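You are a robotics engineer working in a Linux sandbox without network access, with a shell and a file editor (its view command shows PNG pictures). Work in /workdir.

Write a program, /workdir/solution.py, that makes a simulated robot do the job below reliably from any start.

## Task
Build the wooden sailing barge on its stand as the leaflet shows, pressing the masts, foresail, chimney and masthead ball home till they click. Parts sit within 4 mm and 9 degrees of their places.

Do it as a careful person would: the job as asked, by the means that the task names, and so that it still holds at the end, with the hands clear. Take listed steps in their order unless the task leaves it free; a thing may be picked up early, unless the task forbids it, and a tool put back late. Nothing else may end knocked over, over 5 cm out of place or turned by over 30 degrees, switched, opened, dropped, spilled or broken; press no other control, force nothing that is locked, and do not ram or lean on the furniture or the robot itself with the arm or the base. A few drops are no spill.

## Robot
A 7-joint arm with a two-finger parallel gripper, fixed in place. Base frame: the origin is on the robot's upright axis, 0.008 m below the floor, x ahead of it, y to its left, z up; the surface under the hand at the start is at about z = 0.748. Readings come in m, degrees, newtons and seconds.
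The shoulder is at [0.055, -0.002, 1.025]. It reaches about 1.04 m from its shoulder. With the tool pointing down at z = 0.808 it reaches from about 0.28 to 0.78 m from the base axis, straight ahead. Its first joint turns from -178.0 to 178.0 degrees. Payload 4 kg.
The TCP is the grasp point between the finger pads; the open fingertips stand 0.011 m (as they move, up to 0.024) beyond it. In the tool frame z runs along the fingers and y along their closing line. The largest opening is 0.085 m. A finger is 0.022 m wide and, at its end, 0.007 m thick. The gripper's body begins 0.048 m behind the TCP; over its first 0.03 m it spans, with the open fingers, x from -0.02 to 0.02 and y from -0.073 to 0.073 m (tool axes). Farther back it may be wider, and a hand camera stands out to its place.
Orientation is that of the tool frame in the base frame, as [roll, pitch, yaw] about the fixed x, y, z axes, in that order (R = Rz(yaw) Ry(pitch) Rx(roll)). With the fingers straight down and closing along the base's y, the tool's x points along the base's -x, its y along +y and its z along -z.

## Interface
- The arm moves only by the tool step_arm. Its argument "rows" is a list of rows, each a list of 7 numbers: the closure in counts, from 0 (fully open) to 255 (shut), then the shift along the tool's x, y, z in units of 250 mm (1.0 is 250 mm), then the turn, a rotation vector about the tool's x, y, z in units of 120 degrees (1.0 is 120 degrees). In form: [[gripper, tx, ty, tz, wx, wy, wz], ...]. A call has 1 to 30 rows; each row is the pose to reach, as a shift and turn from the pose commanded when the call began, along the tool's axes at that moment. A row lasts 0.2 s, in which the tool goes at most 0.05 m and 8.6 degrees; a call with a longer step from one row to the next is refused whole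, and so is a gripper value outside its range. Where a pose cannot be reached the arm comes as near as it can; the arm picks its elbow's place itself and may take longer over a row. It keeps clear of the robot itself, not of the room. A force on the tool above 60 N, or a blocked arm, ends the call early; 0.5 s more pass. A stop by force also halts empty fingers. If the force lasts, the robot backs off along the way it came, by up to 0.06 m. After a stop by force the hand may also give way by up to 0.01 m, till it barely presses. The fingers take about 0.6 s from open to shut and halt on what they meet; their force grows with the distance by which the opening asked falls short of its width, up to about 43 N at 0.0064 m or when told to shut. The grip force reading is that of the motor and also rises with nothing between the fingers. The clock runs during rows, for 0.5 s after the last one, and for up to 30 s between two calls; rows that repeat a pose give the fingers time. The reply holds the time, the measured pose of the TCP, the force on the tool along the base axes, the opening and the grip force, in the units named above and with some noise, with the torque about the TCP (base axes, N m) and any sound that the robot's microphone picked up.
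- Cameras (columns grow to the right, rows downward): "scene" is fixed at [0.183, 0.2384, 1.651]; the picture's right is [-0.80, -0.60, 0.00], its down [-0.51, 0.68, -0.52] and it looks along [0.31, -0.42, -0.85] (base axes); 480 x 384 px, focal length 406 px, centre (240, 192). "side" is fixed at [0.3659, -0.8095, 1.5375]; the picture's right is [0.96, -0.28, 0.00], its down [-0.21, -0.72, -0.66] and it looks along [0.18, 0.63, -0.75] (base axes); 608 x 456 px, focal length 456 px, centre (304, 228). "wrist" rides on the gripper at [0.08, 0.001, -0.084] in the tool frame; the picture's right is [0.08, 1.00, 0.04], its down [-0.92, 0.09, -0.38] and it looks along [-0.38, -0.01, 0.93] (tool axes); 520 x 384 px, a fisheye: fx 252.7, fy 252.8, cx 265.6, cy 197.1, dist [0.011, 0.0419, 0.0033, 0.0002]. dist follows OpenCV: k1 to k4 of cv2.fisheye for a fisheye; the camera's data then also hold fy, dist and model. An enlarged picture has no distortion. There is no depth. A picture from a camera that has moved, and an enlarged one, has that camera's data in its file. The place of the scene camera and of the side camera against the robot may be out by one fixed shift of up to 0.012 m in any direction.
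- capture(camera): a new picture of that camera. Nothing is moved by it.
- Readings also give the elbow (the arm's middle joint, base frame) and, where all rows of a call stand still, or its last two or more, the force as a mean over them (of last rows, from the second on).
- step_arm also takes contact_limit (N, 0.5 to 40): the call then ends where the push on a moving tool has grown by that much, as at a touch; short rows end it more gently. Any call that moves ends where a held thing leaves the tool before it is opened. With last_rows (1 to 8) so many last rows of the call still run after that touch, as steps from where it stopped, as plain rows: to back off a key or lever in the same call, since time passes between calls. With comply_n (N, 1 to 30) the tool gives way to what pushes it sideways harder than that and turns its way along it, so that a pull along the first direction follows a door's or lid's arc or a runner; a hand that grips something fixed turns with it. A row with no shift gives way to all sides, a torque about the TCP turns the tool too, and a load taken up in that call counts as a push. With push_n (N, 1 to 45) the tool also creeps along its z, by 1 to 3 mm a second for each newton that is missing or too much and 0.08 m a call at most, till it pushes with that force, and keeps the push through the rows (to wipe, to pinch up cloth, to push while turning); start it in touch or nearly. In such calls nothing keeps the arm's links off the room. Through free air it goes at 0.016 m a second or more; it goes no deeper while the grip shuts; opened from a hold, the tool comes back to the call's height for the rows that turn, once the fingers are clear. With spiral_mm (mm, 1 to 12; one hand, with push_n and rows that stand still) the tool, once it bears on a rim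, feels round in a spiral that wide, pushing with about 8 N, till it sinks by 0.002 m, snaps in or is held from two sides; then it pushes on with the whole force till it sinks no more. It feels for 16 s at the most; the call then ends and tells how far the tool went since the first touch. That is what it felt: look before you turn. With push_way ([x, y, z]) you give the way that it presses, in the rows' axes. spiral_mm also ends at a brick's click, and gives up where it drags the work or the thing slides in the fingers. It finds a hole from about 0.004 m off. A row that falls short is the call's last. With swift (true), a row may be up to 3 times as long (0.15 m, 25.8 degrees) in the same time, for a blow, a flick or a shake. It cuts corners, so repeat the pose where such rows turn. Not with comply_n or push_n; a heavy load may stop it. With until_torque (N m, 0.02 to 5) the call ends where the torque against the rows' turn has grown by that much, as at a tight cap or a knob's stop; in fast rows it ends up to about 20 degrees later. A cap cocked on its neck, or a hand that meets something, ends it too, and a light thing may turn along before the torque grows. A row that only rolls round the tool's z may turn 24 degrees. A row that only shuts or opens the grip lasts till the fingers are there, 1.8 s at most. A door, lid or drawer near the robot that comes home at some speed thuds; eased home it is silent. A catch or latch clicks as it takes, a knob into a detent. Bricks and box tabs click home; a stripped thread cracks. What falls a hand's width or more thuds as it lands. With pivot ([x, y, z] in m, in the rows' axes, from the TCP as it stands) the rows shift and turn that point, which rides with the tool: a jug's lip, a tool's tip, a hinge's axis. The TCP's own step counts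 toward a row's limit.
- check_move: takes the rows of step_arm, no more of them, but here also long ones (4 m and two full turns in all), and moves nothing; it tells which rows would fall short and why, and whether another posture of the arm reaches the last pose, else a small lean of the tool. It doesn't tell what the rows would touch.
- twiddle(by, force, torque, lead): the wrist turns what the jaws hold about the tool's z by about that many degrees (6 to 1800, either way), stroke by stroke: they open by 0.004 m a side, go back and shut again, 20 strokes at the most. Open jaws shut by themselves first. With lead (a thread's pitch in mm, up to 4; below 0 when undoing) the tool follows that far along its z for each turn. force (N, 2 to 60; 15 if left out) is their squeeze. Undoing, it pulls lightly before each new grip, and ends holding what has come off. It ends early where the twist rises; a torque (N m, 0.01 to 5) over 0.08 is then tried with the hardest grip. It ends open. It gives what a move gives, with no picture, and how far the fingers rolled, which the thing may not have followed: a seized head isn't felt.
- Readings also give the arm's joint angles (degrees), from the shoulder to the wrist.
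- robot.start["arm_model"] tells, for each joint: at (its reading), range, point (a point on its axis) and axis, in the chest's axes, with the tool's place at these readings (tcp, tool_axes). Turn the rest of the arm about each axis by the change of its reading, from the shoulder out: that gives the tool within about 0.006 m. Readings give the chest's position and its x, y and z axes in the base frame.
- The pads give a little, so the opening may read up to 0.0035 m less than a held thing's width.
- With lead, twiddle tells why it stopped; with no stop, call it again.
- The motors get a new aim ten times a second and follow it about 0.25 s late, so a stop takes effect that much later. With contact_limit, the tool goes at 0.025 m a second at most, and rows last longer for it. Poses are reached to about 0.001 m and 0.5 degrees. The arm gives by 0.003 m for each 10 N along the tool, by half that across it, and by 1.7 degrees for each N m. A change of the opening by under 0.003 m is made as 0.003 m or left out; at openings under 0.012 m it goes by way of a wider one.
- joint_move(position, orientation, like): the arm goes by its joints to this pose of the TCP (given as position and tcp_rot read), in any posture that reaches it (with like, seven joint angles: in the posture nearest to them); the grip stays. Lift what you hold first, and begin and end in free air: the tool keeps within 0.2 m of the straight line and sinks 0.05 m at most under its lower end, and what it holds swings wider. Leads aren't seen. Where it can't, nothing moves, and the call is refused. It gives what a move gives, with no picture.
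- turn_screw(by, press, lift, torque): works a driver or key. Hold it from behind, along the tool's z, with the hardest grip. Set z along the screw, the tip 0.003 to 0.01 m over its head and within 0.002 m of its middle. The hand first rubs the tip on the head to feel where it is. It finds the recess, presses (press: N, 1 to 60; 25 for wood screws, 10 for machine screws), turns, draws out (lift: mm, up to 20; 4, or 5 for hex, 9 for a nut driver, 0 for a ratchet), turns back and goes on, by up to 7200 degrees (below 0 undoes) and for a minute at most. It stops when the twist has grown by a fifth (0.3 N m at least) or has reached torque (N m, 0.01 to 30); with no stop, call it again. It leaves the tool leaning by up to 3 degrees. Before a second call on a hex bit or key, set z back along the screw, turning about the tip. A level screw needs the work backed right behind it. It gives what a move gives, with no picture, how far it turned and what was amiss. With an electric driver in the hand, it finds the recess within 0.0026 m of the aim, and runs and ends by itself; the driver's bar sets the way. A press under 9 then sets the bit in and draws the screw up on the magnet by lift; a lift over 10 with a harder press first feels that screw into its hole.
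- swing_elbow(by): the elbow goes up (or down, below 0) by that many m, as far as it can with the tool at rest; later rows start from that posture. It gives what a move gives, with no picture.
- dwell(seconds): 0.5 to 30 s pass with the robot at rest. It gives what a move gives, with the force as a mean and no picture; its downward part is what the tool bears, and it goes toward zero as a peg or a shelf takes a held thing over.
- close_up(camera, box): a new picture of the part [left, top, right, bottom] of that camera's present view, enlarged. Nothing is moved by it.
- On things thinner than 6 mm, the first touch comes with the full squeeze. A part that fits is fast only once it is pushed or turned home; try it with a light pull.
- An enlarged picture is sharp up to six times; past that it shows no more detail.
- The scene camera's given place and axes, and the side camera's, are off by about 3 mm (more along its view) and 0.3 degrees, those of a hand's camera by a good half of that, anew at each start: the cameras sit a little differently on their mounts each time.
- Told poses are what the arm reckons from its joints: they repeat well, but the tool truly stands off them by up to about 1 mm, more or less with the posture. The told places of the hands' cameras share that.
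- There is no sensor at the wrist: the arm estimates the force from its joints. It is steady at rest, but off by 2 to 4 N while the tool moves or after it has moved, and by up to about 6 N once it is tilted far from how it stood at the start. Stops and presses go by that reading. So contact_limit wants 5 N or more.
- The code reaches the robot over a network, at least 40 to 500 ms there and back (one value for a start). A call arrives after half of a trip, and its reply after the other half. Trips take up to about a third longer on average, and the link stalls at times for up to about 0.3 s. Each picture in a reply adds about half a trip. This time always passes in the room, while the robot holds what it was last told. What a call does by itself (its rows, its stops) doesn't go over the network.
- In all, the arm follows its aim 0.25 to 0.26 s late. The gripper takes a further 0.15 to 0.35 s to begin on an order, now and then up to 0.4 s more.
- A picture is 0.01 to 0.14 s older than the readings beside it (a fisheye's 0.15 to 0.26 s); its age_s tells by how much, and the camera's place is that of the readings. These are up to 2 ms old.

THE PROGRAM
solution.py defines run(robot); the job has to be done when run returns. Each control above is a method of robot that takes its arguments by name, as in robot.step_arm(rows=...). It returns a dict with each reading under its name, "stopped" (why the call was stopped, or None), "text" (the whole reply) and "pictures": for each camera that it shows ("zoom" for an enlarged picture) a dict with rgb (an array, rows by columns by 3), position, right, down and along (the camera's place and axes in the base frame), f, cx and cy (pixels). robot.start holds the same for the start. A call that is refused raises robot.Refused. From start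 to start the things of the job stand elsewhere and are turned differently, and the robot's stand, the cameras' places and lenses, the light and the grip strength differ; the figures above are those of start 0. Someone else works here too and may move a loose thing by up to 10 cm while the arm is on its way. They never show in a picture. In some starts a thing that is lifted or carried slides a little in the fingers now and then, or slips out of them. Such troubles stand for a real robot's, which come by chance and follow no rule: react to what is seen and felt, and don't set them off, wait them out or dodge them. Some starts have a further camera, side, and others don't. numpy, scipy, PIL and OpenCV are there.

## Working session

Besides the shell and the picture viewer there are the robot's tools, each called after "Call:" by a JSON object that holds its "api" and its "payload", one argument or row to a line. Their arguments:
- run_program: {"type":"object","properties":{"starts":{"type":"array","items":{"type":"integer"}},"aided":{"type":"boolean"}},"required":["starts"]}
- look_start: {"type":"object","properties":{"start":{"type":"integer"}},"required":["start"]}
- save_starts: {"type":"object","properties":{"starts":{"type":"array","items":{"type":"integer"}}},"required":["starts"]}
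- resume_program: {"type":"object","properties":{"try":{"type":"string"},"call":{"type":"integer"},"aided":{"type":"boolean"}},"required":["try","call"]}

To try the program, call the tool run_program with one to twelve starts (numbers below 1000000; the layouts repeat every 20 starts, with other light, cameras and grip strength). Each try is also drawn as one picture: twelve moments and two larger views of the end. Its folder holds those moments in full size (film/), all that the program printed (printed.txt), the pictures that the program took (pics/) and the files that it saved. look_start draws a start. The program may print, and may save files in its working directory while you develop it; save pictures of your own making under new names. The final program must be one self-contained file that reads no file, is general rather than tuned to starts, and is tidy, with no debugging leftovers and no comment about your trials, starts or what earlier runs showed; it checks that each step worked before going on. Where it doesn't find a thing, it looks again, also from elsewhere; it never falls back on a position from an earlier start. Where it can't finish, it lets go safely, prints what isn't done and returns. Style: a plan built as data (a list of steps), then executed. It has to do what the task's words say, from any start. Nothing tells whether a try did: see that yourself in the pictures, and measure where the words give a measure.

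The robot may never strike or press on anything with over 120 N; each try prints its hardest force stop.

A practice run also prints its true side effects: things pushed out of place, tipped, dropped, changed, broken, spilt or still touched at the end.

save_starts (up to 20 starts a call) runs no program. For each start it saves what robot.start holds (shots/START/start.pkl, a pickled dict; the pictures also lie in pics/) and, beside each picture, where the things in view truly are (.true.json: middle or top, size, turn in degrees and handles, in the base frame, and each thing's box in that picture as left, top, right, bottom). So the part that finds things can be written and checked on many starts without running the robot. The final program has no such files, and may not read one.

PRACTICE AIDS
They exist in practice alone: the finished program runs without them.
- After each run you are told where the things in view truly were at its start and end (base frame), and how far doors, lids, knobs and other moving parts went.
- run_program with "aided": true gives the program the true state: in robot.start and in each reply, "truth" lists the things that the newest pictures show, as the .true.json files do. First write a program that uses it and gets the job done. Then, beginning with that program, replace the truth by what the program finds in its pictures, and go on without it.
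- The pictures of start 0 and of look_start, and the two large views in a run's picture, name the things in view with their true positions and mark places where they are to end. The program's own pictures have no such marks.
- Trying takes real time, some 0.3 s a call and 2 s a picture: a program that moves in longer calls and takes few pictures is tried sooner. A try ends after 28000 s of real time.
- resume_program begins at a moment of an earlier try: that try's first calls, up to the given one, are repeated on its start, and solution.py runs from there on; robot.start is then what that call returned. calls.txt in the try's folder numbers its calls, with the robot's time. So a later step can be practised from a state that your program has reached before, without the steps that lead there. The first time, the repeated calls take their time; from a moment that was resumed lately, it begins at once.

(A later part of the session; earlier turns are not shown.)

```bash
Move = namedtuple("Move", "cost grasp width start opening goal release")


@functools.lru_cache(maxsize=None)
def grasps_of(name, scale):
    """Tool poses in a part's frame; one costs more the less of its grip's faces the pads cover."""
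    tools, widths, costs = [], [], []
    for rank, (axis, box) in enumerate(KIT[name].grips):
        across = np.abs(axis).argmax()
        frame, box = turn_onto(np.eye(3)[across], axis), np.reshape(box, (3, 2)) * scale
        centre, width = frame @ box.mean(1), np.ptp(box[across])
        face = np.array(list(itertools.product(*np.linspace(*box.T, 11, axis=1)))) @ frame.T - centre
        face = face[abs(face @ axis) < 0.01]
        shares, sides = [], []
        for swing, side in itertools.product(np.arange(0, 360, 7.5), (axis, -axis)):
            ahead = turn(axis, swing) @ frame[:, across - 1]
            rotation = np.c_[np.cross(side, ahead), side, ahead]
            x, _, z = (face @ rotation).T
            for aside, past in itertools.product((-8, -4, 0, 4, 8), np.arange(-1, z.max() + 2.5, 1.5)):
                tools.append(pose(centre + rotation @ (aside, 0, past - fingertip(width)), rotation))
                shares.append((np.clip((11 - abs(x - aside)) / 3, 0, 1) * np.clip((past - z) / 3, 0, 1)).mean())
                sides.append(aside)
        widths += [width] * len(shares)
        costs += list(3 * ramp(np.divide(shares, max(shares)), 1, 0.22) + np.square(sides) / 200 + 0.15 * rank)
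    usable = np.isfinite(costs)
    return Grasps(np.array(tools)[usable], np.array(widths)[usable], np.array(costs)[usable])


class Reach:
    """What each grasp costs with a part at each of some poses; the room for the hand is checked on demand."""

    def __init__(self, hand, part, grasps, poses, extra=0.0):
        self.hand, self.part, self.grasps, self.poses = hand, part, grasps, poses
        self.points = hand.bench.obstacles(part)
        self.tools = poses[:, None] @ grasps.tools
        self.costs = hand.strain(self.tools) + (angle(self.tools[..., :3, 2], -Z) / 55) ** 2 + np.reshape(extra, (-1, 1))
        for width in np.unique(grasps.widths):
            columns, corners = grasps.widths == width, box_corners(hand.boxes(width)).reshape(-1, 3)
            corners = corners[ConvexHull(corners).vertices]
            lowest = (self.tools[:, columns, 2, :3] @ corners.T).min(-1) + self.tools[:, columns, 2, 3]
            self.costs[:, columns] += np.where(lowest < hand.bench.table + 0.8, np.inf, 0)
        self.openings = {}

    def settle(self, column):
        """Checks the cheapest pose for a grasp; tells whether it had been checked before."""
        row = self.costs[:, column].argmin()
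        if (row, column) in self.openings:
            return True
        tool, width, bench = self.tools[row, column], self.grasps.widths[column], self.hand.bench
        sweep = np.array([(0, 0), (0, 0), (-STANDOFF, 0)])
        if gap(self.grasps.tools[column], self.hand.boxes(width + 4) + sweep, self.part.shape.cloud) < 1.2:
            self.costs[:, column] = np.inf
            return False
        options = []
        shut = bench.room(tool, finger_boxes(width), self.points)
        for play in (6.0, 3.0):
            room = shut if shut < 0.8 else min(shut, bench.room(tool, self.hand.boxes(width + 2 * play) + sweep, self.points))
            options.append((2 * ramp(room, 3.5, 0.8) + (6 - play) / 10, width + 2 * play))
            if room >= min(shut, 3.5):
                break
        cost, self.openings[row, column] = min(options)
        self.costs[row, column] += cost
        return False

    def choice(self, column):
        row = self.costs[:, column].argmin()
        return self.poses[row], self.openings[row, column]


def cheapest(take, put, limit=np.inf):
    """The cheapest move with one grasp that suits both ends, or None if none is under the limit."""
    grasps = take.grasps
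    total = grasps.costs + take.costs.min(0) + put.costs.min(0)
    while total.min() < limit:
        k = total.argmin()
        if put.settle(k) and take.settle(k):
            return Move(total[k], grasps.tools[k], grasps.widths[k], *take.choice(k), *put.choice(k))
        total[k] = grasps.costs[k] + take.costs[:, k].min() + put.costs[:, k].min()
    return None


def stopovers(hand, part):
    """Poses in which a part can be put down on a free spot that the arm reaches easily."""
    bench = hand.bench
    spots = bench.at(list(itertools.product(range(-280, 281, 14), range(-330, -90, 14), [WATER])))
    free = np.minimum(cKDTree(bench.obstacles(part)[:, :2]).query(spots[:, :2])[0], part.shape.radius + 45)
    merit = (free - abs(np.linalg.norm((spots - hand.shoulder)[:, :2], axis=1) - 490) / 8
             - np.linalg.norm(spots - part.middle(), axis=1) / 25 + 8 * (bench.off_board(spots) < 0))
    spot = spots[merit.argmax()]
    poses = []
    for rest, yaw in itertools.product(rest_turns(part.name), range(0, 360, 30)):
        rotation = turn(Z, yaw) @ rest
        T = pose(spot - rotation @ part.shape.middle, rotation)
        poses.append(shifted(T, -bench.height(apply(T, part.shape.corners)).min() * Z))
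    return np.array(poses)


def plan_move(hand, part, seat, held=None):
    """The next move towards a seat: straight there, or to a stopover for a new grasp. Tells which it is."""
    grasps = grasps_of(part.name, hand.bench.scale)
    first = held or grasps
    take = Reach(hand, part, first, alike(part.name, part.pose)[:1 if held else None])
    if held:
        take.costs[:], take.openings[0, 0] = 0, hand.opening
    direct = cheapest(take, Reach(hand, part, first, alike(part.name, seat)))
    if direct and direct.cost < REGRASP_COST + 1:
        return direct, True
    stops = stopovers(hand, part)
    takes = [Reach(hand, part, grasps, alike(part.name, T)) for T in stops]
    onward, to_go = Reach(hand, part, grasps, alike(part.name, seat)), np.full(len(stops), np.inf)
    for _ in range(3):
        for k, again in enumerate(takes):
            move = cheapest(again, onward, onward.costs.min() + 7)
            to_go[k] = min(to_go[k], move.cost + REGRASP_COST if move else np.inf)
        move = cheapest(take, Reach(hand, part, first, stops, to_go), direct.cost if direct else np.inf)
        if move or direct:
            return move or direct, not move
        onward = Reach(hand, part, grasps, stops, to_go)
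    raise Trouble("there is no room to grasp it")


E
cat > src/j_build.py <<'E'
# ---------------------------------------------------------------- building

HOVER = 6.0
TILES = [(x * way, y) for y, way in ((50, 1), (-130, -1), (-310, 1)) for x in (345, 115, -115, -345)]


class Builder:
    def __init__(self, robot):
        self.hand = Hand(robot)
        find_hull(self.hand)
        self.bench = self.hand.bench

    # Finding loose parts

    def missing(self):
        names = [step.part for step in PLAN]
        for part in self.bench.parts:
            names.remove(part.name)
        return names

    def search(self, places, sight=-Z):
        """Looks down on one place after another, till every part is accounted for."""
        hand, bench = self.hand, self.bench
        names, known, readings, views = self.missing(), bench.things(), [], []
        found = []
        for place in places:
            try:
                square_on = hand.polar(pose(place, bench.hull.pose[:3, :3] @ turn(Z, 90) @ DOWNWARD))[5]
                wide = hand.look(place, 150, 370, sight, square_on)
            except Trouble:
                continue
            for blob in find_blobs(bench, wide, known + [part for part in found if part.score > SURE]):
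                view = hand.zoom(blob.middle, max(60.0, blob.radius + 25))
                chart = EdgeChart(view, 2.0 * view.zoom_at(blob.middle))
                for close in find_blobs(bench, view, known):
                    if np.linalg.norm(close.middle - blob.middle) < max(blob.radius, close.radius):
                        readings += explain(bench, chart, close, sorted(set(names)), known, [view] + views)
            views.append(wide)
            found = choose_readings(readings, names)
            if sum(part.score > SURE for part in found) == len(names):
                break
        bench.parts += found
        LOG('search', [(p.name, round(p.score, 2), p.middle().round(1).tolist(), round(angle(p.pose[:3, 2], Z))) for p in found], 'missing', self.missing())  # DEV

    def locate(self, name):
        """A loose part of this name; if none is known, the table is searched again, also from other sides."""
        bench = self.bench
        for offset, slope in (((0, 0), 0), ((60, -60), 0.4), ((-60, 40), -0.4)):
            if bench.loose(name):
                break
            places = sorted(bench.at(at_height(np.add(TILES, offset), WATER)), key=lambda p: np.linalg.norm(p - self.lost_at))
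            self.search([np.r_[self.lost_at[:2], bench.water]] + places, bench.hull.pose[:3, :3] @ (slope, 0, -1))
        if not bench.loose(name):
            raise Lost("it is not to be found")
        return max(bench.loose(name), key=lambda part: part.score)

    def forget(self, part):
        self.bench.parts.remove(part)
        self.lost_at = part.middle()

    def recognise(self, part, views):
        """Fits a loose part afresh to close pictures; it may turn out to lie otherwise than was thought."""
        bench = self.bench
        blockers = bench.blockers(part)
        T = fit_pose(part.shape, part.pose, views, trust((3, 3, 0.7), 3), (5.0, 3.0, 1.5, 0.8), pivot=np.zeros(3), blockers=blockers)
        readings = [Thing(part.name, part.shape, T, agreement(part.shape, T, views, blockers))]
        upheld = bench.height(apply(T, part.shape.cloud)).min() > 4 or (part.name in HOLDERS and T[2, 2] > 0.9)
        if not upheld or readings[0].score < LIKELY:
            readings = [fit_lying(bench, part.name, part.pose, views, blockers)]
            chart = EdgeChart(views[0], 2.0 * views[0].zoom_at(part.middle()))
            for blob in find_blobs(bench, views[0], bench.things(part)):
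                if np.linalg.norm(blob.middle - part.middle()) < blob.radius + 25:
                    readings += explain(bench, chart, blob, [part.name], bench.things(part), views, 0)
        best = max(readings, key=lambda reading: reading.score)
        LOG('recognise', part.name, len(views), 'score', best.score, 'moved', best.middle() - part.middle(), 'axis %.1f' % angle(best.pose[:3, 2], part.pose[:3, 2]), 'up', best.pose[2, :3], 'others', sorted({round(r.score, 2) for r in readings if angle(r.pose[:3, 2], best.pose[:3, 2]) > 20})[-2:], 'vs truth', TRUTH(best))  # DEV
        SHOW('recognise', views, best)  # DEV
        if best.score < LIKELY:
            self.forget(part)
            raise Trouble("it is no longer where it was")
        part.pose, part.score = best.pose, best.score

    # Taking and carrying

    def take(self, part, seat):
        hand, bench = self.hand, self.bench
        half = min(part.shape.radius + 18, 85)
        hand.set_fingers(FULL_OPENING)
        axis = part.pose[:3, 2] * (1, 1, 0)
        outward = unit((part.middle() - hand.shoulder) * (1, 1, 0))
        slope = 0.5 * outward if np.linalg.norm(axis) < 0.8 else 0.7 * axis * np.sign(axis @ outward)
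        aside = hand.look(part.middle(), half, 150 + half, slope - Z)
        self.recognise(part, [aside])
        move, _ = plan_move(hand, part, seat)
        for _ in range(3):
            hand.travel(move.start @ move.grasp @ pose((0, 0, -STANDOFF)))
            self.recognise(part, [hand.zoom(part.middle(), half), aside])
            move, _ = plan_move(hand, part, seat, near=move.start @ move.grasp)
            tool = move.start @ move.grasp
            shift, swing = apart(tool @ pose((0, 0, -STANDOFF)), hand.aim)
            if shift < 15 and swing < 20:
                break
        else:
            hand.travel(tool @ pose((0, 0, -STANDOFF)))
        LOG('take', part.name, 'cost', move.cost, 'final', _, 'width', move.width, 'opening', move.opening, 'polar', hand.polar(tool), 'put', hand.polar(move.goal @ move.grasp), 'axis', move.grasp[:3, 1], 'tip', apply(move.grasp, (0, 0, fingertip(move.width))))  # DEV
        part.pose = move.start
        hand.set_fingers(move.opening)
        hand.move(tool @ pose((0, 0, -30)))
        if not hand.move(tool, contact_limit=8) and apart(tool, hand.tool)[0] > 2.5:
            hand.move(tool @ pose((0, 0, -STANDOFF)))
            raise Trouble("the fingers met something on their way")
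        hold = inverse(hand.tool) @ part.pose
        hand.set_fingers(0)
        if abs(hand.opening + 1 - move.width) > min(3.5, 0.6 * move.width):
            self.let_go(move.opening)
            raise Trouble("the fingers did not close on it squarely")
        pinch = apply(hold @ move.grasp, (0, 0, fingertip(move.width) - 6))
        hold = turned_about(hold, pinch, turn_onto(hold[:3, :3] @ move.grasp[:3, 1], Y))
        hand.held, hand.hold, self.width = part, shifted(hold, -pinch[1] * Y), move.width
        hand.move(shifted(hand.aim, 32 * Z), 12)
        self.check_hold(hand.zoom(apply(hand.tool @ hand.hold, part.shape.middle), min(part.shape.radius + 12, 70)))

    def check_hold(self, view):
        """Measures how the part sits in the fingers, where it may have slid."""
        hand, part = self.hand, self.hand.held
        part.pose = hand.tool @ hand.hold
        if hand.opening < min(1.5, self.width / 3):
            hand.held = None
            self.forget(part)
            raise Trouble("it slipped out of the fingers")
        axes, pinch = hand.tool[:3, :3], apply(hand.tool, (0, 0, fingertip(self.width) - 6))
        pivot, blockers = apply(inverse(part.pose), pinch), self.bench.blockers(part)
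        firm = trust((1, 0.5, 1), (1, 2, 1), axes) + trust((99, 99, 0.1), 99, turn_onto(Z, pinch - view.eye))
        T = fit_pose(part.shape, part.pose, [view], firm, (2.0, 1.0, 0.6), pivot=pivot, blockers=blockers)
        fits = [(edge_support(part.shape, T, [view], blockers) + 0.03, T)]
        if fits[0][0] < SURE or np.linalg.norm(apply(T, pivot) - pinch) > 1:
            chart = EdgeChart(view, 1.2 * view.zoom_at(pinch))
            slides = np.array(list(itertools.product(np.arange(-8, 9), [0], np.arange(-4, 13)))) @ axes.T
            trials = [chart.best_shift(part.shape, turned_about(part.pose, pinch, turn(axes[:, 1], swing)), slides)
                      for swing in range(-42, 43, 6)]
            for _, T in sorted(trials, key=lambda trial: -trial[0])[:4] + fits[:1]:
                T = fit_pose(part.shape, T, [view], trust((5, 0.5, 5), (1.5, 15, 1.5), axes), (2.0, 1.5, 1.0, 0.6),
                             anchor=part.pose, pivot=pivot, blockers=blockers)
                fits.append((edge_support(part.shape, T, [view], blockers), T))
        score, T = max(fits, key=lambda fit: fit[0])
        LOG('hold', part.name, [round(f[0], 2) for f in fits], 'slid', (apply(T, pivot) - pinch) @ axes, 'turned', turn_vector(T[:3, :3] @ part.pose[:3, :3].T) @ axes)  # DEV
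        SHOW('hold', [view], Thing(part.name, part.shape, T, score))  # DEV
        if score < 0.35:
            raise Trouble("it does not sit in the fingers as it should")
        part.pose, hand.hold = T, inverse(hand.tool) @ T

    def let_go(self, opening):
        hand = self.hand
        if hand.held:
            hand.held.pose, hand.held = hand.tool @ hand.hold, None
        hand.set_fingers(opening)
        hand.move(hand.aim @ pose((0, 0, -STANDOFF)), 15)

    def put_down(self, goal, opening):
        hand = self.hand
        tool = goal @ inverse(hand.hold)
        hand.travel(shifted(tool, 20 * Z))
        hand.move(shifted(tool, -3 * Z), 2, contact_limit=5)
        self.let_go(opening)

    # Seating

    def host(self, step):
        for thing in self.bench.things():
            if thing.name == step.host and (thing.step or thing is self.bench.hull):
                return thing
        raise Lost("the %s is not in place" % step.host)

    def seat_of(self, step, view=None):
        """Where a step's part belongs; with a picture, as its host shows in that picture."""
        host, place = self.host(step), np.multiply(step.place, self.bench.scale)
        if view is None:
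            return host.pose @ pose(place)
        play = (0.03, 0.03, 0.1) if host is self.bench.hull else 0.5
        blockers = self.bench.blockers(host, self.bench.board)
        T = fit_pose(host.shape, host.pose, [view], trust((1, 1, 0.03), play), (2.5, 1.2, 0.6), pivot=place, most=2000,
                     blockers=blockers)
        support = edge_support(host.shape, T, [view], blockers)
        LOG('host', host.name, support, apply(T, place) - apply(host.pose, place), turn_vector(T[:3, :3] @ host.pose[:3, :3].T))  # DEV
        return (T if support > 0.4 else host.pose) @ pose(place)

    def line_up(self, step, goal):
        """Brings the held part just over its seat, by sight; returns the seat."""
        hand, part = self.hand, self.hand.held
        variant = inverse(self.seat_of(step)) @ goal
        above = (KIT[step.part].lead * self.bench.scale + HOVER) * Z
        hand.travel(shifted(goal, above + 12 * Z) @ inverse(hand.hold))
        for _ in range(3):
            view = hand.zoom((hand.tool @ hand.hold)[:3, 3] - 6 * Z, np.clip(part.shape.radius + 15, 38, 58))
            self.check_hold(view)
            goal = self.seat_of(step, view) @ variant
            shift, swing = apart(shifted(goal, above), part.pose)
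            LOG('line_up', part.pose[:3, 3] - goal[:3, 3] - above, swing)  # DEV
            if shift < 0.7 and swing < 1:
                break
            hand.move(shifted(goal, above) @ inverse(hand.hold), contact_limit=8)
            if shift < 2 and swing < 2:
                break
        return goal

    def insert(self, step, goal):
        """Slides the held part down to its seat, feeling for the way in and pressing where it has to click."""
        hand = self.hand
        tool = goal @ inverse(hand.hold)

        def short():
            return hand.tool[2, 3] - tool[2, 3]

        hand.sounds.clear()
        hand.move(shifted(tool, -2 * Z), 3, contact_limit=6)
        LOG('insert', step.part, 'short', short())  # DEV
        if short() > 4.5:
            hand.press(12, spiral_mm=3)
            LOG('spiral short', short())  # DEV
        if step.clicks and short() < 4.5 and "click" not in hand.sounds:
            hand.move(shifted(tool, -16 * Z), 1.5, contact_limit=40)
            LOG('press short', short(), hand.sounds)  # DEV
        if short() > 4.5:
            hand.move(shifted(hand.aim, (KIT[step.part].lead + HOVER + 6 - short()) * Z), 8)
            return False
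        return True

    def inspect(self, part, step, view):
        """Fits a part near its seat and tells how far it is off, in mm and in degrees."""
        seats = alike(part.name, self.seat_of(step, view))
        seat = min(seats, key=lambda T: apart(T, part.pose)[1])
        blockers = self.bench.blockers(part)
        fits = [fit_pose(part.shape, T, [view], trust((0.2, 0.2, 3), 3), anchor=seat, pivot=np.zeros(3), blockers=blockers)
                for T in (seat, part.pose, shifted(seat, 5 * Z))]
        part.score, T = max(((agreement(part.shape, T, [view], blockers), T) for T in fits), key=lambda fit: fit[0])
        shift, swing = min((apart(T, other) for other in seats), key=lambda off: off[1])
        part.pose = shifted(T, self.seat_of(step)[:3, 3] - seat[:3, 3])
        LOG('inspect', part.name, part.score, (inverse(seat) @ T)[:3, 3], turn_vector((inverse(seat) @ T)[:3, :3]))  # DEV
        SHOW('inspect', [view], Thing(part.name, part.shape, T, part.score))  # DEV
        return shift, angle(T[:3, 2], seat[:3, 2]) if KIT[part.name].turns == ROUND else swing

    def attempt(self, step):
        """One go at a step; tells whether the part is seated, rather than put down for a new grasp."""
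        hand, seat = self.hand, self.seat_of(step)
        part = self.locate(step.part)
        self.take(part, seat)
        for _ in range(3):
            part.pose = hand.tool @ hand.hold
            move, final = plan_move(hand, part, seat, Grasps(inverse(hand.hold)[None], np.array([self.width]), np.zeros(1)))
            if not final:
                self.put_down(move.goal, move.release)
                return False
            if self.insert(step, self.line_up(step, move.goal)):
                break
        else:
            raise Trouble("it does not go onto its seat")
        self.let_go(move.release)
        hand.set_fingers(FULL_OPENING)
        shift, swing = self.inspect(part, step, hand.zoom(part.middle(), min(part.shape.radius + 25, 85)))
        if part.score < LIKELY or shift > 2.5 or swing > 6:
            raise Trouble("it did not stay on its seat")
        part.step = step
        return True

    def free_hand(self):
        """Puts down whatever is still held."""
        hand, part = self.hand, self.hand.held
        if part:
            part.pose = hand.tool @ hand.hold
            held = Grasps(inverse(hand.hold)[None], np.array([self.width]), np.zeros(1))
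            reach = Reach(hand, part, held, stopovers(hand, part))
            move = cheapest(reach, reach)
            self.put_down(move.goal, move.release)

    def carry_out(self, step):
        for _ in range(8):
            try:
                if self.attempt(step):
                    return
            except Lost:
                raise
            except Trouble as trouble:
                LOG('TROUBLE', step.part, trouble); print('TROUBLE', step.part, trouble)  # DEV
                self.free_hand()
        raise Trouble("it failed every time")


def run(robot):
    builder = Builder(robot)
    DEVINIT(builder)  # DEV
    builder.lost_at = builder.bench.at((0, -130, WATER))
    builder.search(builder.bench.at(at_height(TILES, WATER)))
    for step in PLAN:
        LOG('STEP', step.part)  # DEV
        try:
            builder.carry_out(step)
        except Trouble as trouble:
            print("Not done: %s (%s)." % (step.part, trouble))
E
python3 - <<'E'
import sys; sys.path.insert(0,'/workdir/dev')
from sub import *
sub('src/g_grasp.py','def plan_move(hand, part, seat, held=None):','def plan_move(hand, part, seat, held=None, near=None):')
sub('src/g_grasp.py','''    direct = cheapest(take''','''    if near is not None:
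        take.costs += np.minimum((angle(take.tools[..., :3, 0], near[:3, 0]) + angle(take.tools[..., :3, 2], near[:3, 2])) / 80, 0.6)
    direct = cheapest(take''')
sub('src/d_arm.py','''def ramp(''','''class Lost(Trouble):
    """A step cannot be done however often it is tried."""


def ramp(''')
sub('src/d_arm.py','''    def jump(''','''    def press(self, force, **options):
        """Pushes straight down with a force, from where the tool touches."""
        self.follow([self.aim] * 6, push_n=force, push_way=(-self.aim[2, :3]).tolist(), **options)
        self.aim, self.rests = self.tool, 0

    def jump(''')
s=open('/workdir/dev/rec.py').read()
s=s.replace("class Rec:","""_TN = {'port leeboard': 'leeboard', 'starboard leeboard': 'leeboard', 'barrel': 'toy barrel', 'chimney': 'stove chimney'}
_DEV = {}
def TRUTH(p):
    t = _DEV.get('truth') or []
    t = t['things'] if isinstance(t, dict) else t
    c = [np.array(x['centre']) * 1000 for x in t if x['name'] == _TN.get(p.name, p.name)]
    return min((p.middle() - x for x in c), key=np.linalg.norm) if c else None
def SHOW(tag, views, p):
    b = _DEV['b'].bench
    _pk.dump((tag, _DEV['rec'].n, [v.n for v in views], p.name, p.pose, p.score, [(q.name, q.pose, q.step and tuple(q.step)) for q in b.parts]), _DEV['show']); _DEV['show'].flush()
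def DEVINIT(b):
    _DEV.update(b=b, show=open('show.pkl', 'wb'))
    _pk.dump((b.bench.hull.pose, b.bench.scale, b.hand.mount), open('cal.pkl', 'wb'))
    LOG('hull', b.bench.hull.pose[:3, 3], 'scale %.4f' % b.bench.scale, 'mount', b.hand.mount[:3, 3])
_zoom = Hand.zoom
def _z(self, *a):
    v = _zoom(self, *a); v.n = _DEV['rec'].n; return v
Hand.zoom = _z
class Rec:""")
s=s.replace("s.n = 0\n","s.n = 0; _DEV['rec'] = s\n").replace("s.n += 1; s.dump(name, kw, r)\n","s.n += 1; s.dump(name, kw, r)\n            if r.get('truth'): _DEV['truth'] = r['truth']\n")
open('/workdir/dev/rec.py','w').write(s)
E
cat > build.sh <<'E'
#!/bin/bash
# ./build.sh dev  -> with recorder;  ./build.sh -> final
cd /workdir
if [ "$1" = dev ]; then cat src/*.py $2 dev/rec.py > solution.py; else cat src/*.py | grep -v '# DEV$' > solution.py; fi
python3 -m py_compile solution.py && wc -l solution.py
E
chmod +x build.sh
cat >> dev/lib.py <<'E'
def LOG(*a): print(*[('%.2f'%x if isinstance(x,(float,np.floating)) else x) for x in a])
def SHOW(*a): pass
def TRUTH(p): return None
def fakehand(rec,b,m):
    st=dict(rec[0][2]); st['pictures']={k:pic(v) for k,v in st['pictures'].items()}
    h=Hand(type('R',(),dict(start=st))); h.bench=b; h.mount=m; return h
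E
cat > dev/t_plan.py <<'E'
exec(open('/workdir/dev/lib.py').read())
for d in sys.argv[1:]:
    T,k,m=pickle.load(open(d+'/cal.pkl','rb')); b=Bench(T,k); b.expect_masts(); rec=loadrec(d)
    V=list(recviews(rec,m).values())[7:22]
    truth=[t for v in V for t in things(v.truth)]
    names=[s.part for s in PLAN if s.part not in HOLDERS]
    t=time.time(); R=[]; nb=0
    for v in V:
        bl=find_blobs(b,v,b.things()); nb+=len(bl)
        if bl: ch=EdgeChart(v,2*v.zoom_at(bl[0].middle))
        for x in bl: R+=explain(b,ch,x,sorted(set(names)),b.things(),[v]+[u for u in V if u is not v])
    F=choose_readings(R,names); print(d,nb,'time %.0f'%(time.time()-t),len(F)); b.parts+=F
    B=Builder.__new__(Builder); B.bench=b; h=B.hand=fakehand(rec,b,m)
    for step in PLAN:
        if not b.loose(step.part): print('MISSING',step.part); continue
        p=b.loose(step.part)[0]; seat=B.seat_of(step); print(p.name[:10],'%.2f'%p.score,versus(p,truth),end=' ')
        for _ in range(4):
            t=time.time()
            try: mv,final=plan_move(h,p,seat)
            except Trouble as e: print(e); break
            print('  cost %.1f'%mv.cost,'up',p.pose[2,:3].round(1),'ax',mv.grasp[:3,1].round(1),'tip',apply(mv.grasp,(0,0,fingertip(mv.width))).round(),h.polar(mv.start@mv.grasp)[[1,3,4,5]].round(),h.polar(mv.goal@mv.grasp)[[1,3,4,5]].round(),'%.1fs'%(time.time()-t))
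            p.pose=mv.goal
            if final: break
        p.pose=seat; p.step=step
E
python3 dev/t_plan.py runs/010_start0 & python3 dev/t_plan.py runs/010_start1 > /tmp/o1; wait; cat /tmp/o1
```

```text
runs/010_start0 50 time 41 14
port leebo 0.50 [ 1.15 -1.42  9.58]   cost 15.0 up [-0.1  1.   0. ] ax [-0.3  0.   0.9] tip [-22.   9.  -0.] [479.  -6.  17.  11.] [423. -32.   9. -13.] 5.8s
  cost 9.8 up [0.  0.8 0.6] ax [1. 0. 0.] tip [ 0. -3.  9.] [449.  45.  13. 107.] [446. -20.  12. 131.] 2.7s
  cost 1.8 up [-0.4  0.   0.9] ax [-0. -1. -0.] tip [0. 4. 5.] [443. -14.  17.  40.] [687.   0.   0. -72.] 0.3s
starboard  0.83 [-0.83  0.39 -0.17]   cost 10.2 up [ 0.2 -1.  -0. ] ax [-0.3  0.   0.9] tip [-18.  -9.   1.] [ 502.   -1.   -5. -126.] [489. -24. -24.  56.] 9.8s
  cost 4.9 up [ 0.  -0.8  0.6] ax [-1. -0. -0.] tip [ 0.  7. 10.] [499.  19.  15. 128.] [ 606.   11.  -28. -159.] 7.0s
MISSING rudder
windlass 0.76 [-0.09  0.81 -0.2 ]   cost 0.8 up [ 0.1 -0.2  1. ] ax [0. 1. 0.] tip [0. 0. 4.] [519.   8. -10. -80.] [690.   0.   0. 118.] 0.3s
short hatc 0.85 [-0.45  0.92 -0.2 ]   cost 2.9 up [ 0. -0.  1.] ax [0. 1. 0.] tip [-4.  0.  5.] [339.   6.   5. -50.] [671.  -7.  -3. 115.] 0.4s
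long hatch 0.74 [-0.31  0.24  0.85]   cost 2.0 up [0. 0. 1.] ax [0. 1. 0.] tip [0. 0. 2.] [511.   0.   1. -92.] [639.   0.   0. -73.] 3.1s
deck cabin 0.48 [-360.87  246.71  -11.14]   cost 12.8 up [ 0.5  0.  -0.9] ax [-0. -1. -0.] tip [-3.  0. 22.] [259.  14.   9. -58.] [509.  14.   9. -56.] 35.8s
  cost 8.4 up [ 0.5  0.  -0.9] ax [-0. -1. -0.] tip [-10.   0.  16.] [505. -24. -16. -57.] [511. -26.  14.  62.] 10.9s
  cost 3.9 up [1. 0. 0.] ax [-0. -1. -0.] tip [-1.  0. 11.] [ 501.   40.  -20. -116.] [619. -44.  -7. -81.] 12.5s
barrel 0.86 [-0.31  0.64 -0.62]   cost 0.0 up [-0.  0.  1.] ax [0. 1. 0.] tip [0. 0. 3.] [496.  -0.   0.   9.] [630.   0.   0. 104.] 0.3s
barrel 0.83 [ 0.1  -0.14 -0.62]   cost 0.1 up [0. 0. 1.] ax [0. 1. 0.] tip [1. 0. 5.] [368.  -5.   5.  46.] [635.  -7.  -2. 106.] 0.4s
barrel 0.76 [-0.79  0.05  0.05]   cost 0.0 up [-0.  0.  1.] ax [0. 1. 0.] tip [0. 0. 3.] [456.  -0.   0.   2.] [642.   0.   0. -72.] 0.2s
barrel 0.69 [-0.76 -0.33  0.1 ]   cost 0.0 up [-0. -0.  1.] ax [0. 1. 0.] tip [0. 0. 3.] [ 585.   -0.   -0. -124.] [649.   0.   0. 110.] 0.1s
lifebuoy 0.77 [-0.65 -0.13 -0.82]   cost 1.1 up [ 0. -0.  1.] ax [0. 1. 0.] tip [0. 0. 3.] [700.   0.  -0. -49.] [674.   0.   0. -50.] 1.9s
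chimney 0.69 [-0.59  0.36 -0.59]   cost 2.3 up [0.7 0.7 0.1] ax [0. 1. 0.] tip [-2.  0. 15.] [370.  11.   0. -88.] [618. -74. -11. -81.] 0.6s
foresail 0.00 None there is no room to grasp it
main mast 0.00 [ 0.44 -2.61  0.11]   cost 1.6 up [-0. -0.  1.] ax [1. 0. 0.] tip [  0.   7. 136.] [847.  22. -30.  37.] [652.  14. -35.  23.] 0.3s
small mast 0.00 [-0.57 -0.31 -0.21]   cost 0.1 up [-0. -0.  1.] ax [0. 1. 0.] tip [ 0.  0. 70.] [688.   0.   0.  87.] [616.   0.   0.  98.] 0.2s
topsail 0.77 [-0.18  0.31  0.78] there is no room to grasp it
masthead b 0.73 None   cost 0.7 up [-0. -0.  1.] ax [0. 1. 0.] tip [4. 0. 3.] [565.  -0.  -0.  48.] [656.   0.   0.   7.] 1.1s
runs/010_start1 51 time 31 15
port leebo 0.63 [ 1.68 -0.94  0.61]   cost 6.4 up [-0.4 -0.   0.9] ax [0. 1. 0.] tip [2. 4. 2.] [583.   0.   0.  10.] [497.  -1.  -0. 111.] 2.3s
  cost 3.6 up [-0.4  0.   0.9] ax [1. 0. 0.] tip [ 0. -3.  8.] [491.  23.   1.  21.] [717.   1.  -7.   7.] 1.6s
starboard  0.67 [ 0.9  -0.47 -0.17]   cost 3.0 up [-0.5  0.   0.9] ax [-0. -1. -0.] tip [ 0. -4.  6.] [ 430.   17.  -26. -146.] [642.   0.  -0. -82.] 1.0s
rudder 0.76 [ 0.44  0.1  -1.85]   cost 1.0 up [ 0. -0.  1.] ax [0. 1. 0.] tip [-2.  0.  3.] [ 549.    0.   -0. -113.] [684.   0.  -0.  83.] 0.5s
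windlass 0.68 [ 1.35 -0.74 -1.06]   cost 1.1 up [-0.  -0.3  1. ] ax [0. 1. 0.] tip [0. 0. 6.] [565.  15.  -8. -48.] [706.  -7.  -2. 106.] 0.4s
short hatc 0.72 [ 1.55 -1.12 -1.11]   cost 2.9 up [0. 0. 1.] ax [0. 1. 0.] tip [0. 0. 4.] [ 536.    2.   -0. -114.] [697.   0.  -0. 103.] 1.7s
long hatch 0.67 [ 0.39  0.19 -1.36]   cost 2.1 up [0. 0. 1.] ax [0. 1. 0.] tip [0. 0. 4.] [556.   0.  -0.  54.] [681.   0.  -0.  95.] 3.1s
deck cabin 0.77 [ 0.96  0.15 -0.99]   cost 2.0 up [0. 0. 1.] ax [0. 1. 0.] tip [0. 0. 4.] [551.   0.   0. -86.] [679.   0.  -0.  89.] 1.5s
barrel 0.69 [ 1.22 -1.29 -0.39]   cost 0.1 up [ 0.1 -0.   1. ] ax [0. 1. 0.] tip [1. 0. 5.] [415.   1.   2. -15.] [678.  -7.  -2. 107.] 0.3s
barrel 0.56 [ 0.74 -0.16 -1.13]   cost 0.1 up [0. 0. 1.] ax [0. 1. 0.] tip [0. 0. 4.] [408.   0.   0. -40.] [680.   0.  -0.  94.] 0.2s
barrel 0.56 [ 1.96 -1.69 -1.26]   cost 0.1 up [0. 0. 1.] ax [0. 1. 0.] tip [0. 0. 4.] [ 603.    0.    0. -124.] [682.   0.  -0.  96.] 0.1s
barrel 0.47 [ 1.28 -0.77 -1.15]   cost 0.2 up [0. 0. 1.] ax [0. 1. 0.] tip [4. 0. 4.] [480.   0.  -0.  10.] [685.   0.  -0.  98.] 0.5s
lifebuoy 0.55 [ 0.17 -0.37 -1.6 ]   cost 1.1 up [ 0. -0.  1.] ax [0. 1. 0.] tip [0. 0. 3.] [664.  -0.  -0. -85.] [697.   0.  -0. 103.] 4.0s
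chimney 0.45 [ 0.97 -0.37 -1.24]   cost 2.7 up [0.7 0.7 0.1] ax [-0. -1. -0.] tip [ 2.  0. 16.] [504.  -5. -10. 156.] [674. -73. -15. -78.] 0.7s
foresail 0.00 None there is no room to grasp it
main mast 0.00 [ 0.15 -3.72 -0.36]   cost 1.4 up [-0.  0.  1.] ax [1. 0. 0.] tip [  0.   8. 138.] [842.  17. -33.  27.] [682.   7. -37.  10.] 0.3s
small mast 0.00 [ 1.29 -0.23 -0.33] there is no room to grasp it
topsail 0.76 [ 0.77  0.08 -1.75]   cost 3.3 up [ 0.1 -0.   1. ] ax [0. 1. 0.] tip [-2.  0.  9.] [640.   0.  -2.   9.] [430.   3.   0.  98.] 2.3s
  cost 0.8 up [0.1 0.  1. ] ax [0. 1. 0.] tip [4. 0. 7.] [430. -20.  -3.  97.] [689. -15.  -3. 100.] 0.0s
masthead b 0.75 None   cost 0.7 up [-0.  0.  1.] ax [0. 1. 0.] tip [-0.  0.  5.] [583.  -3.  -7. -22.] [687.  -1.  -8.  -5.] 2.4s
```

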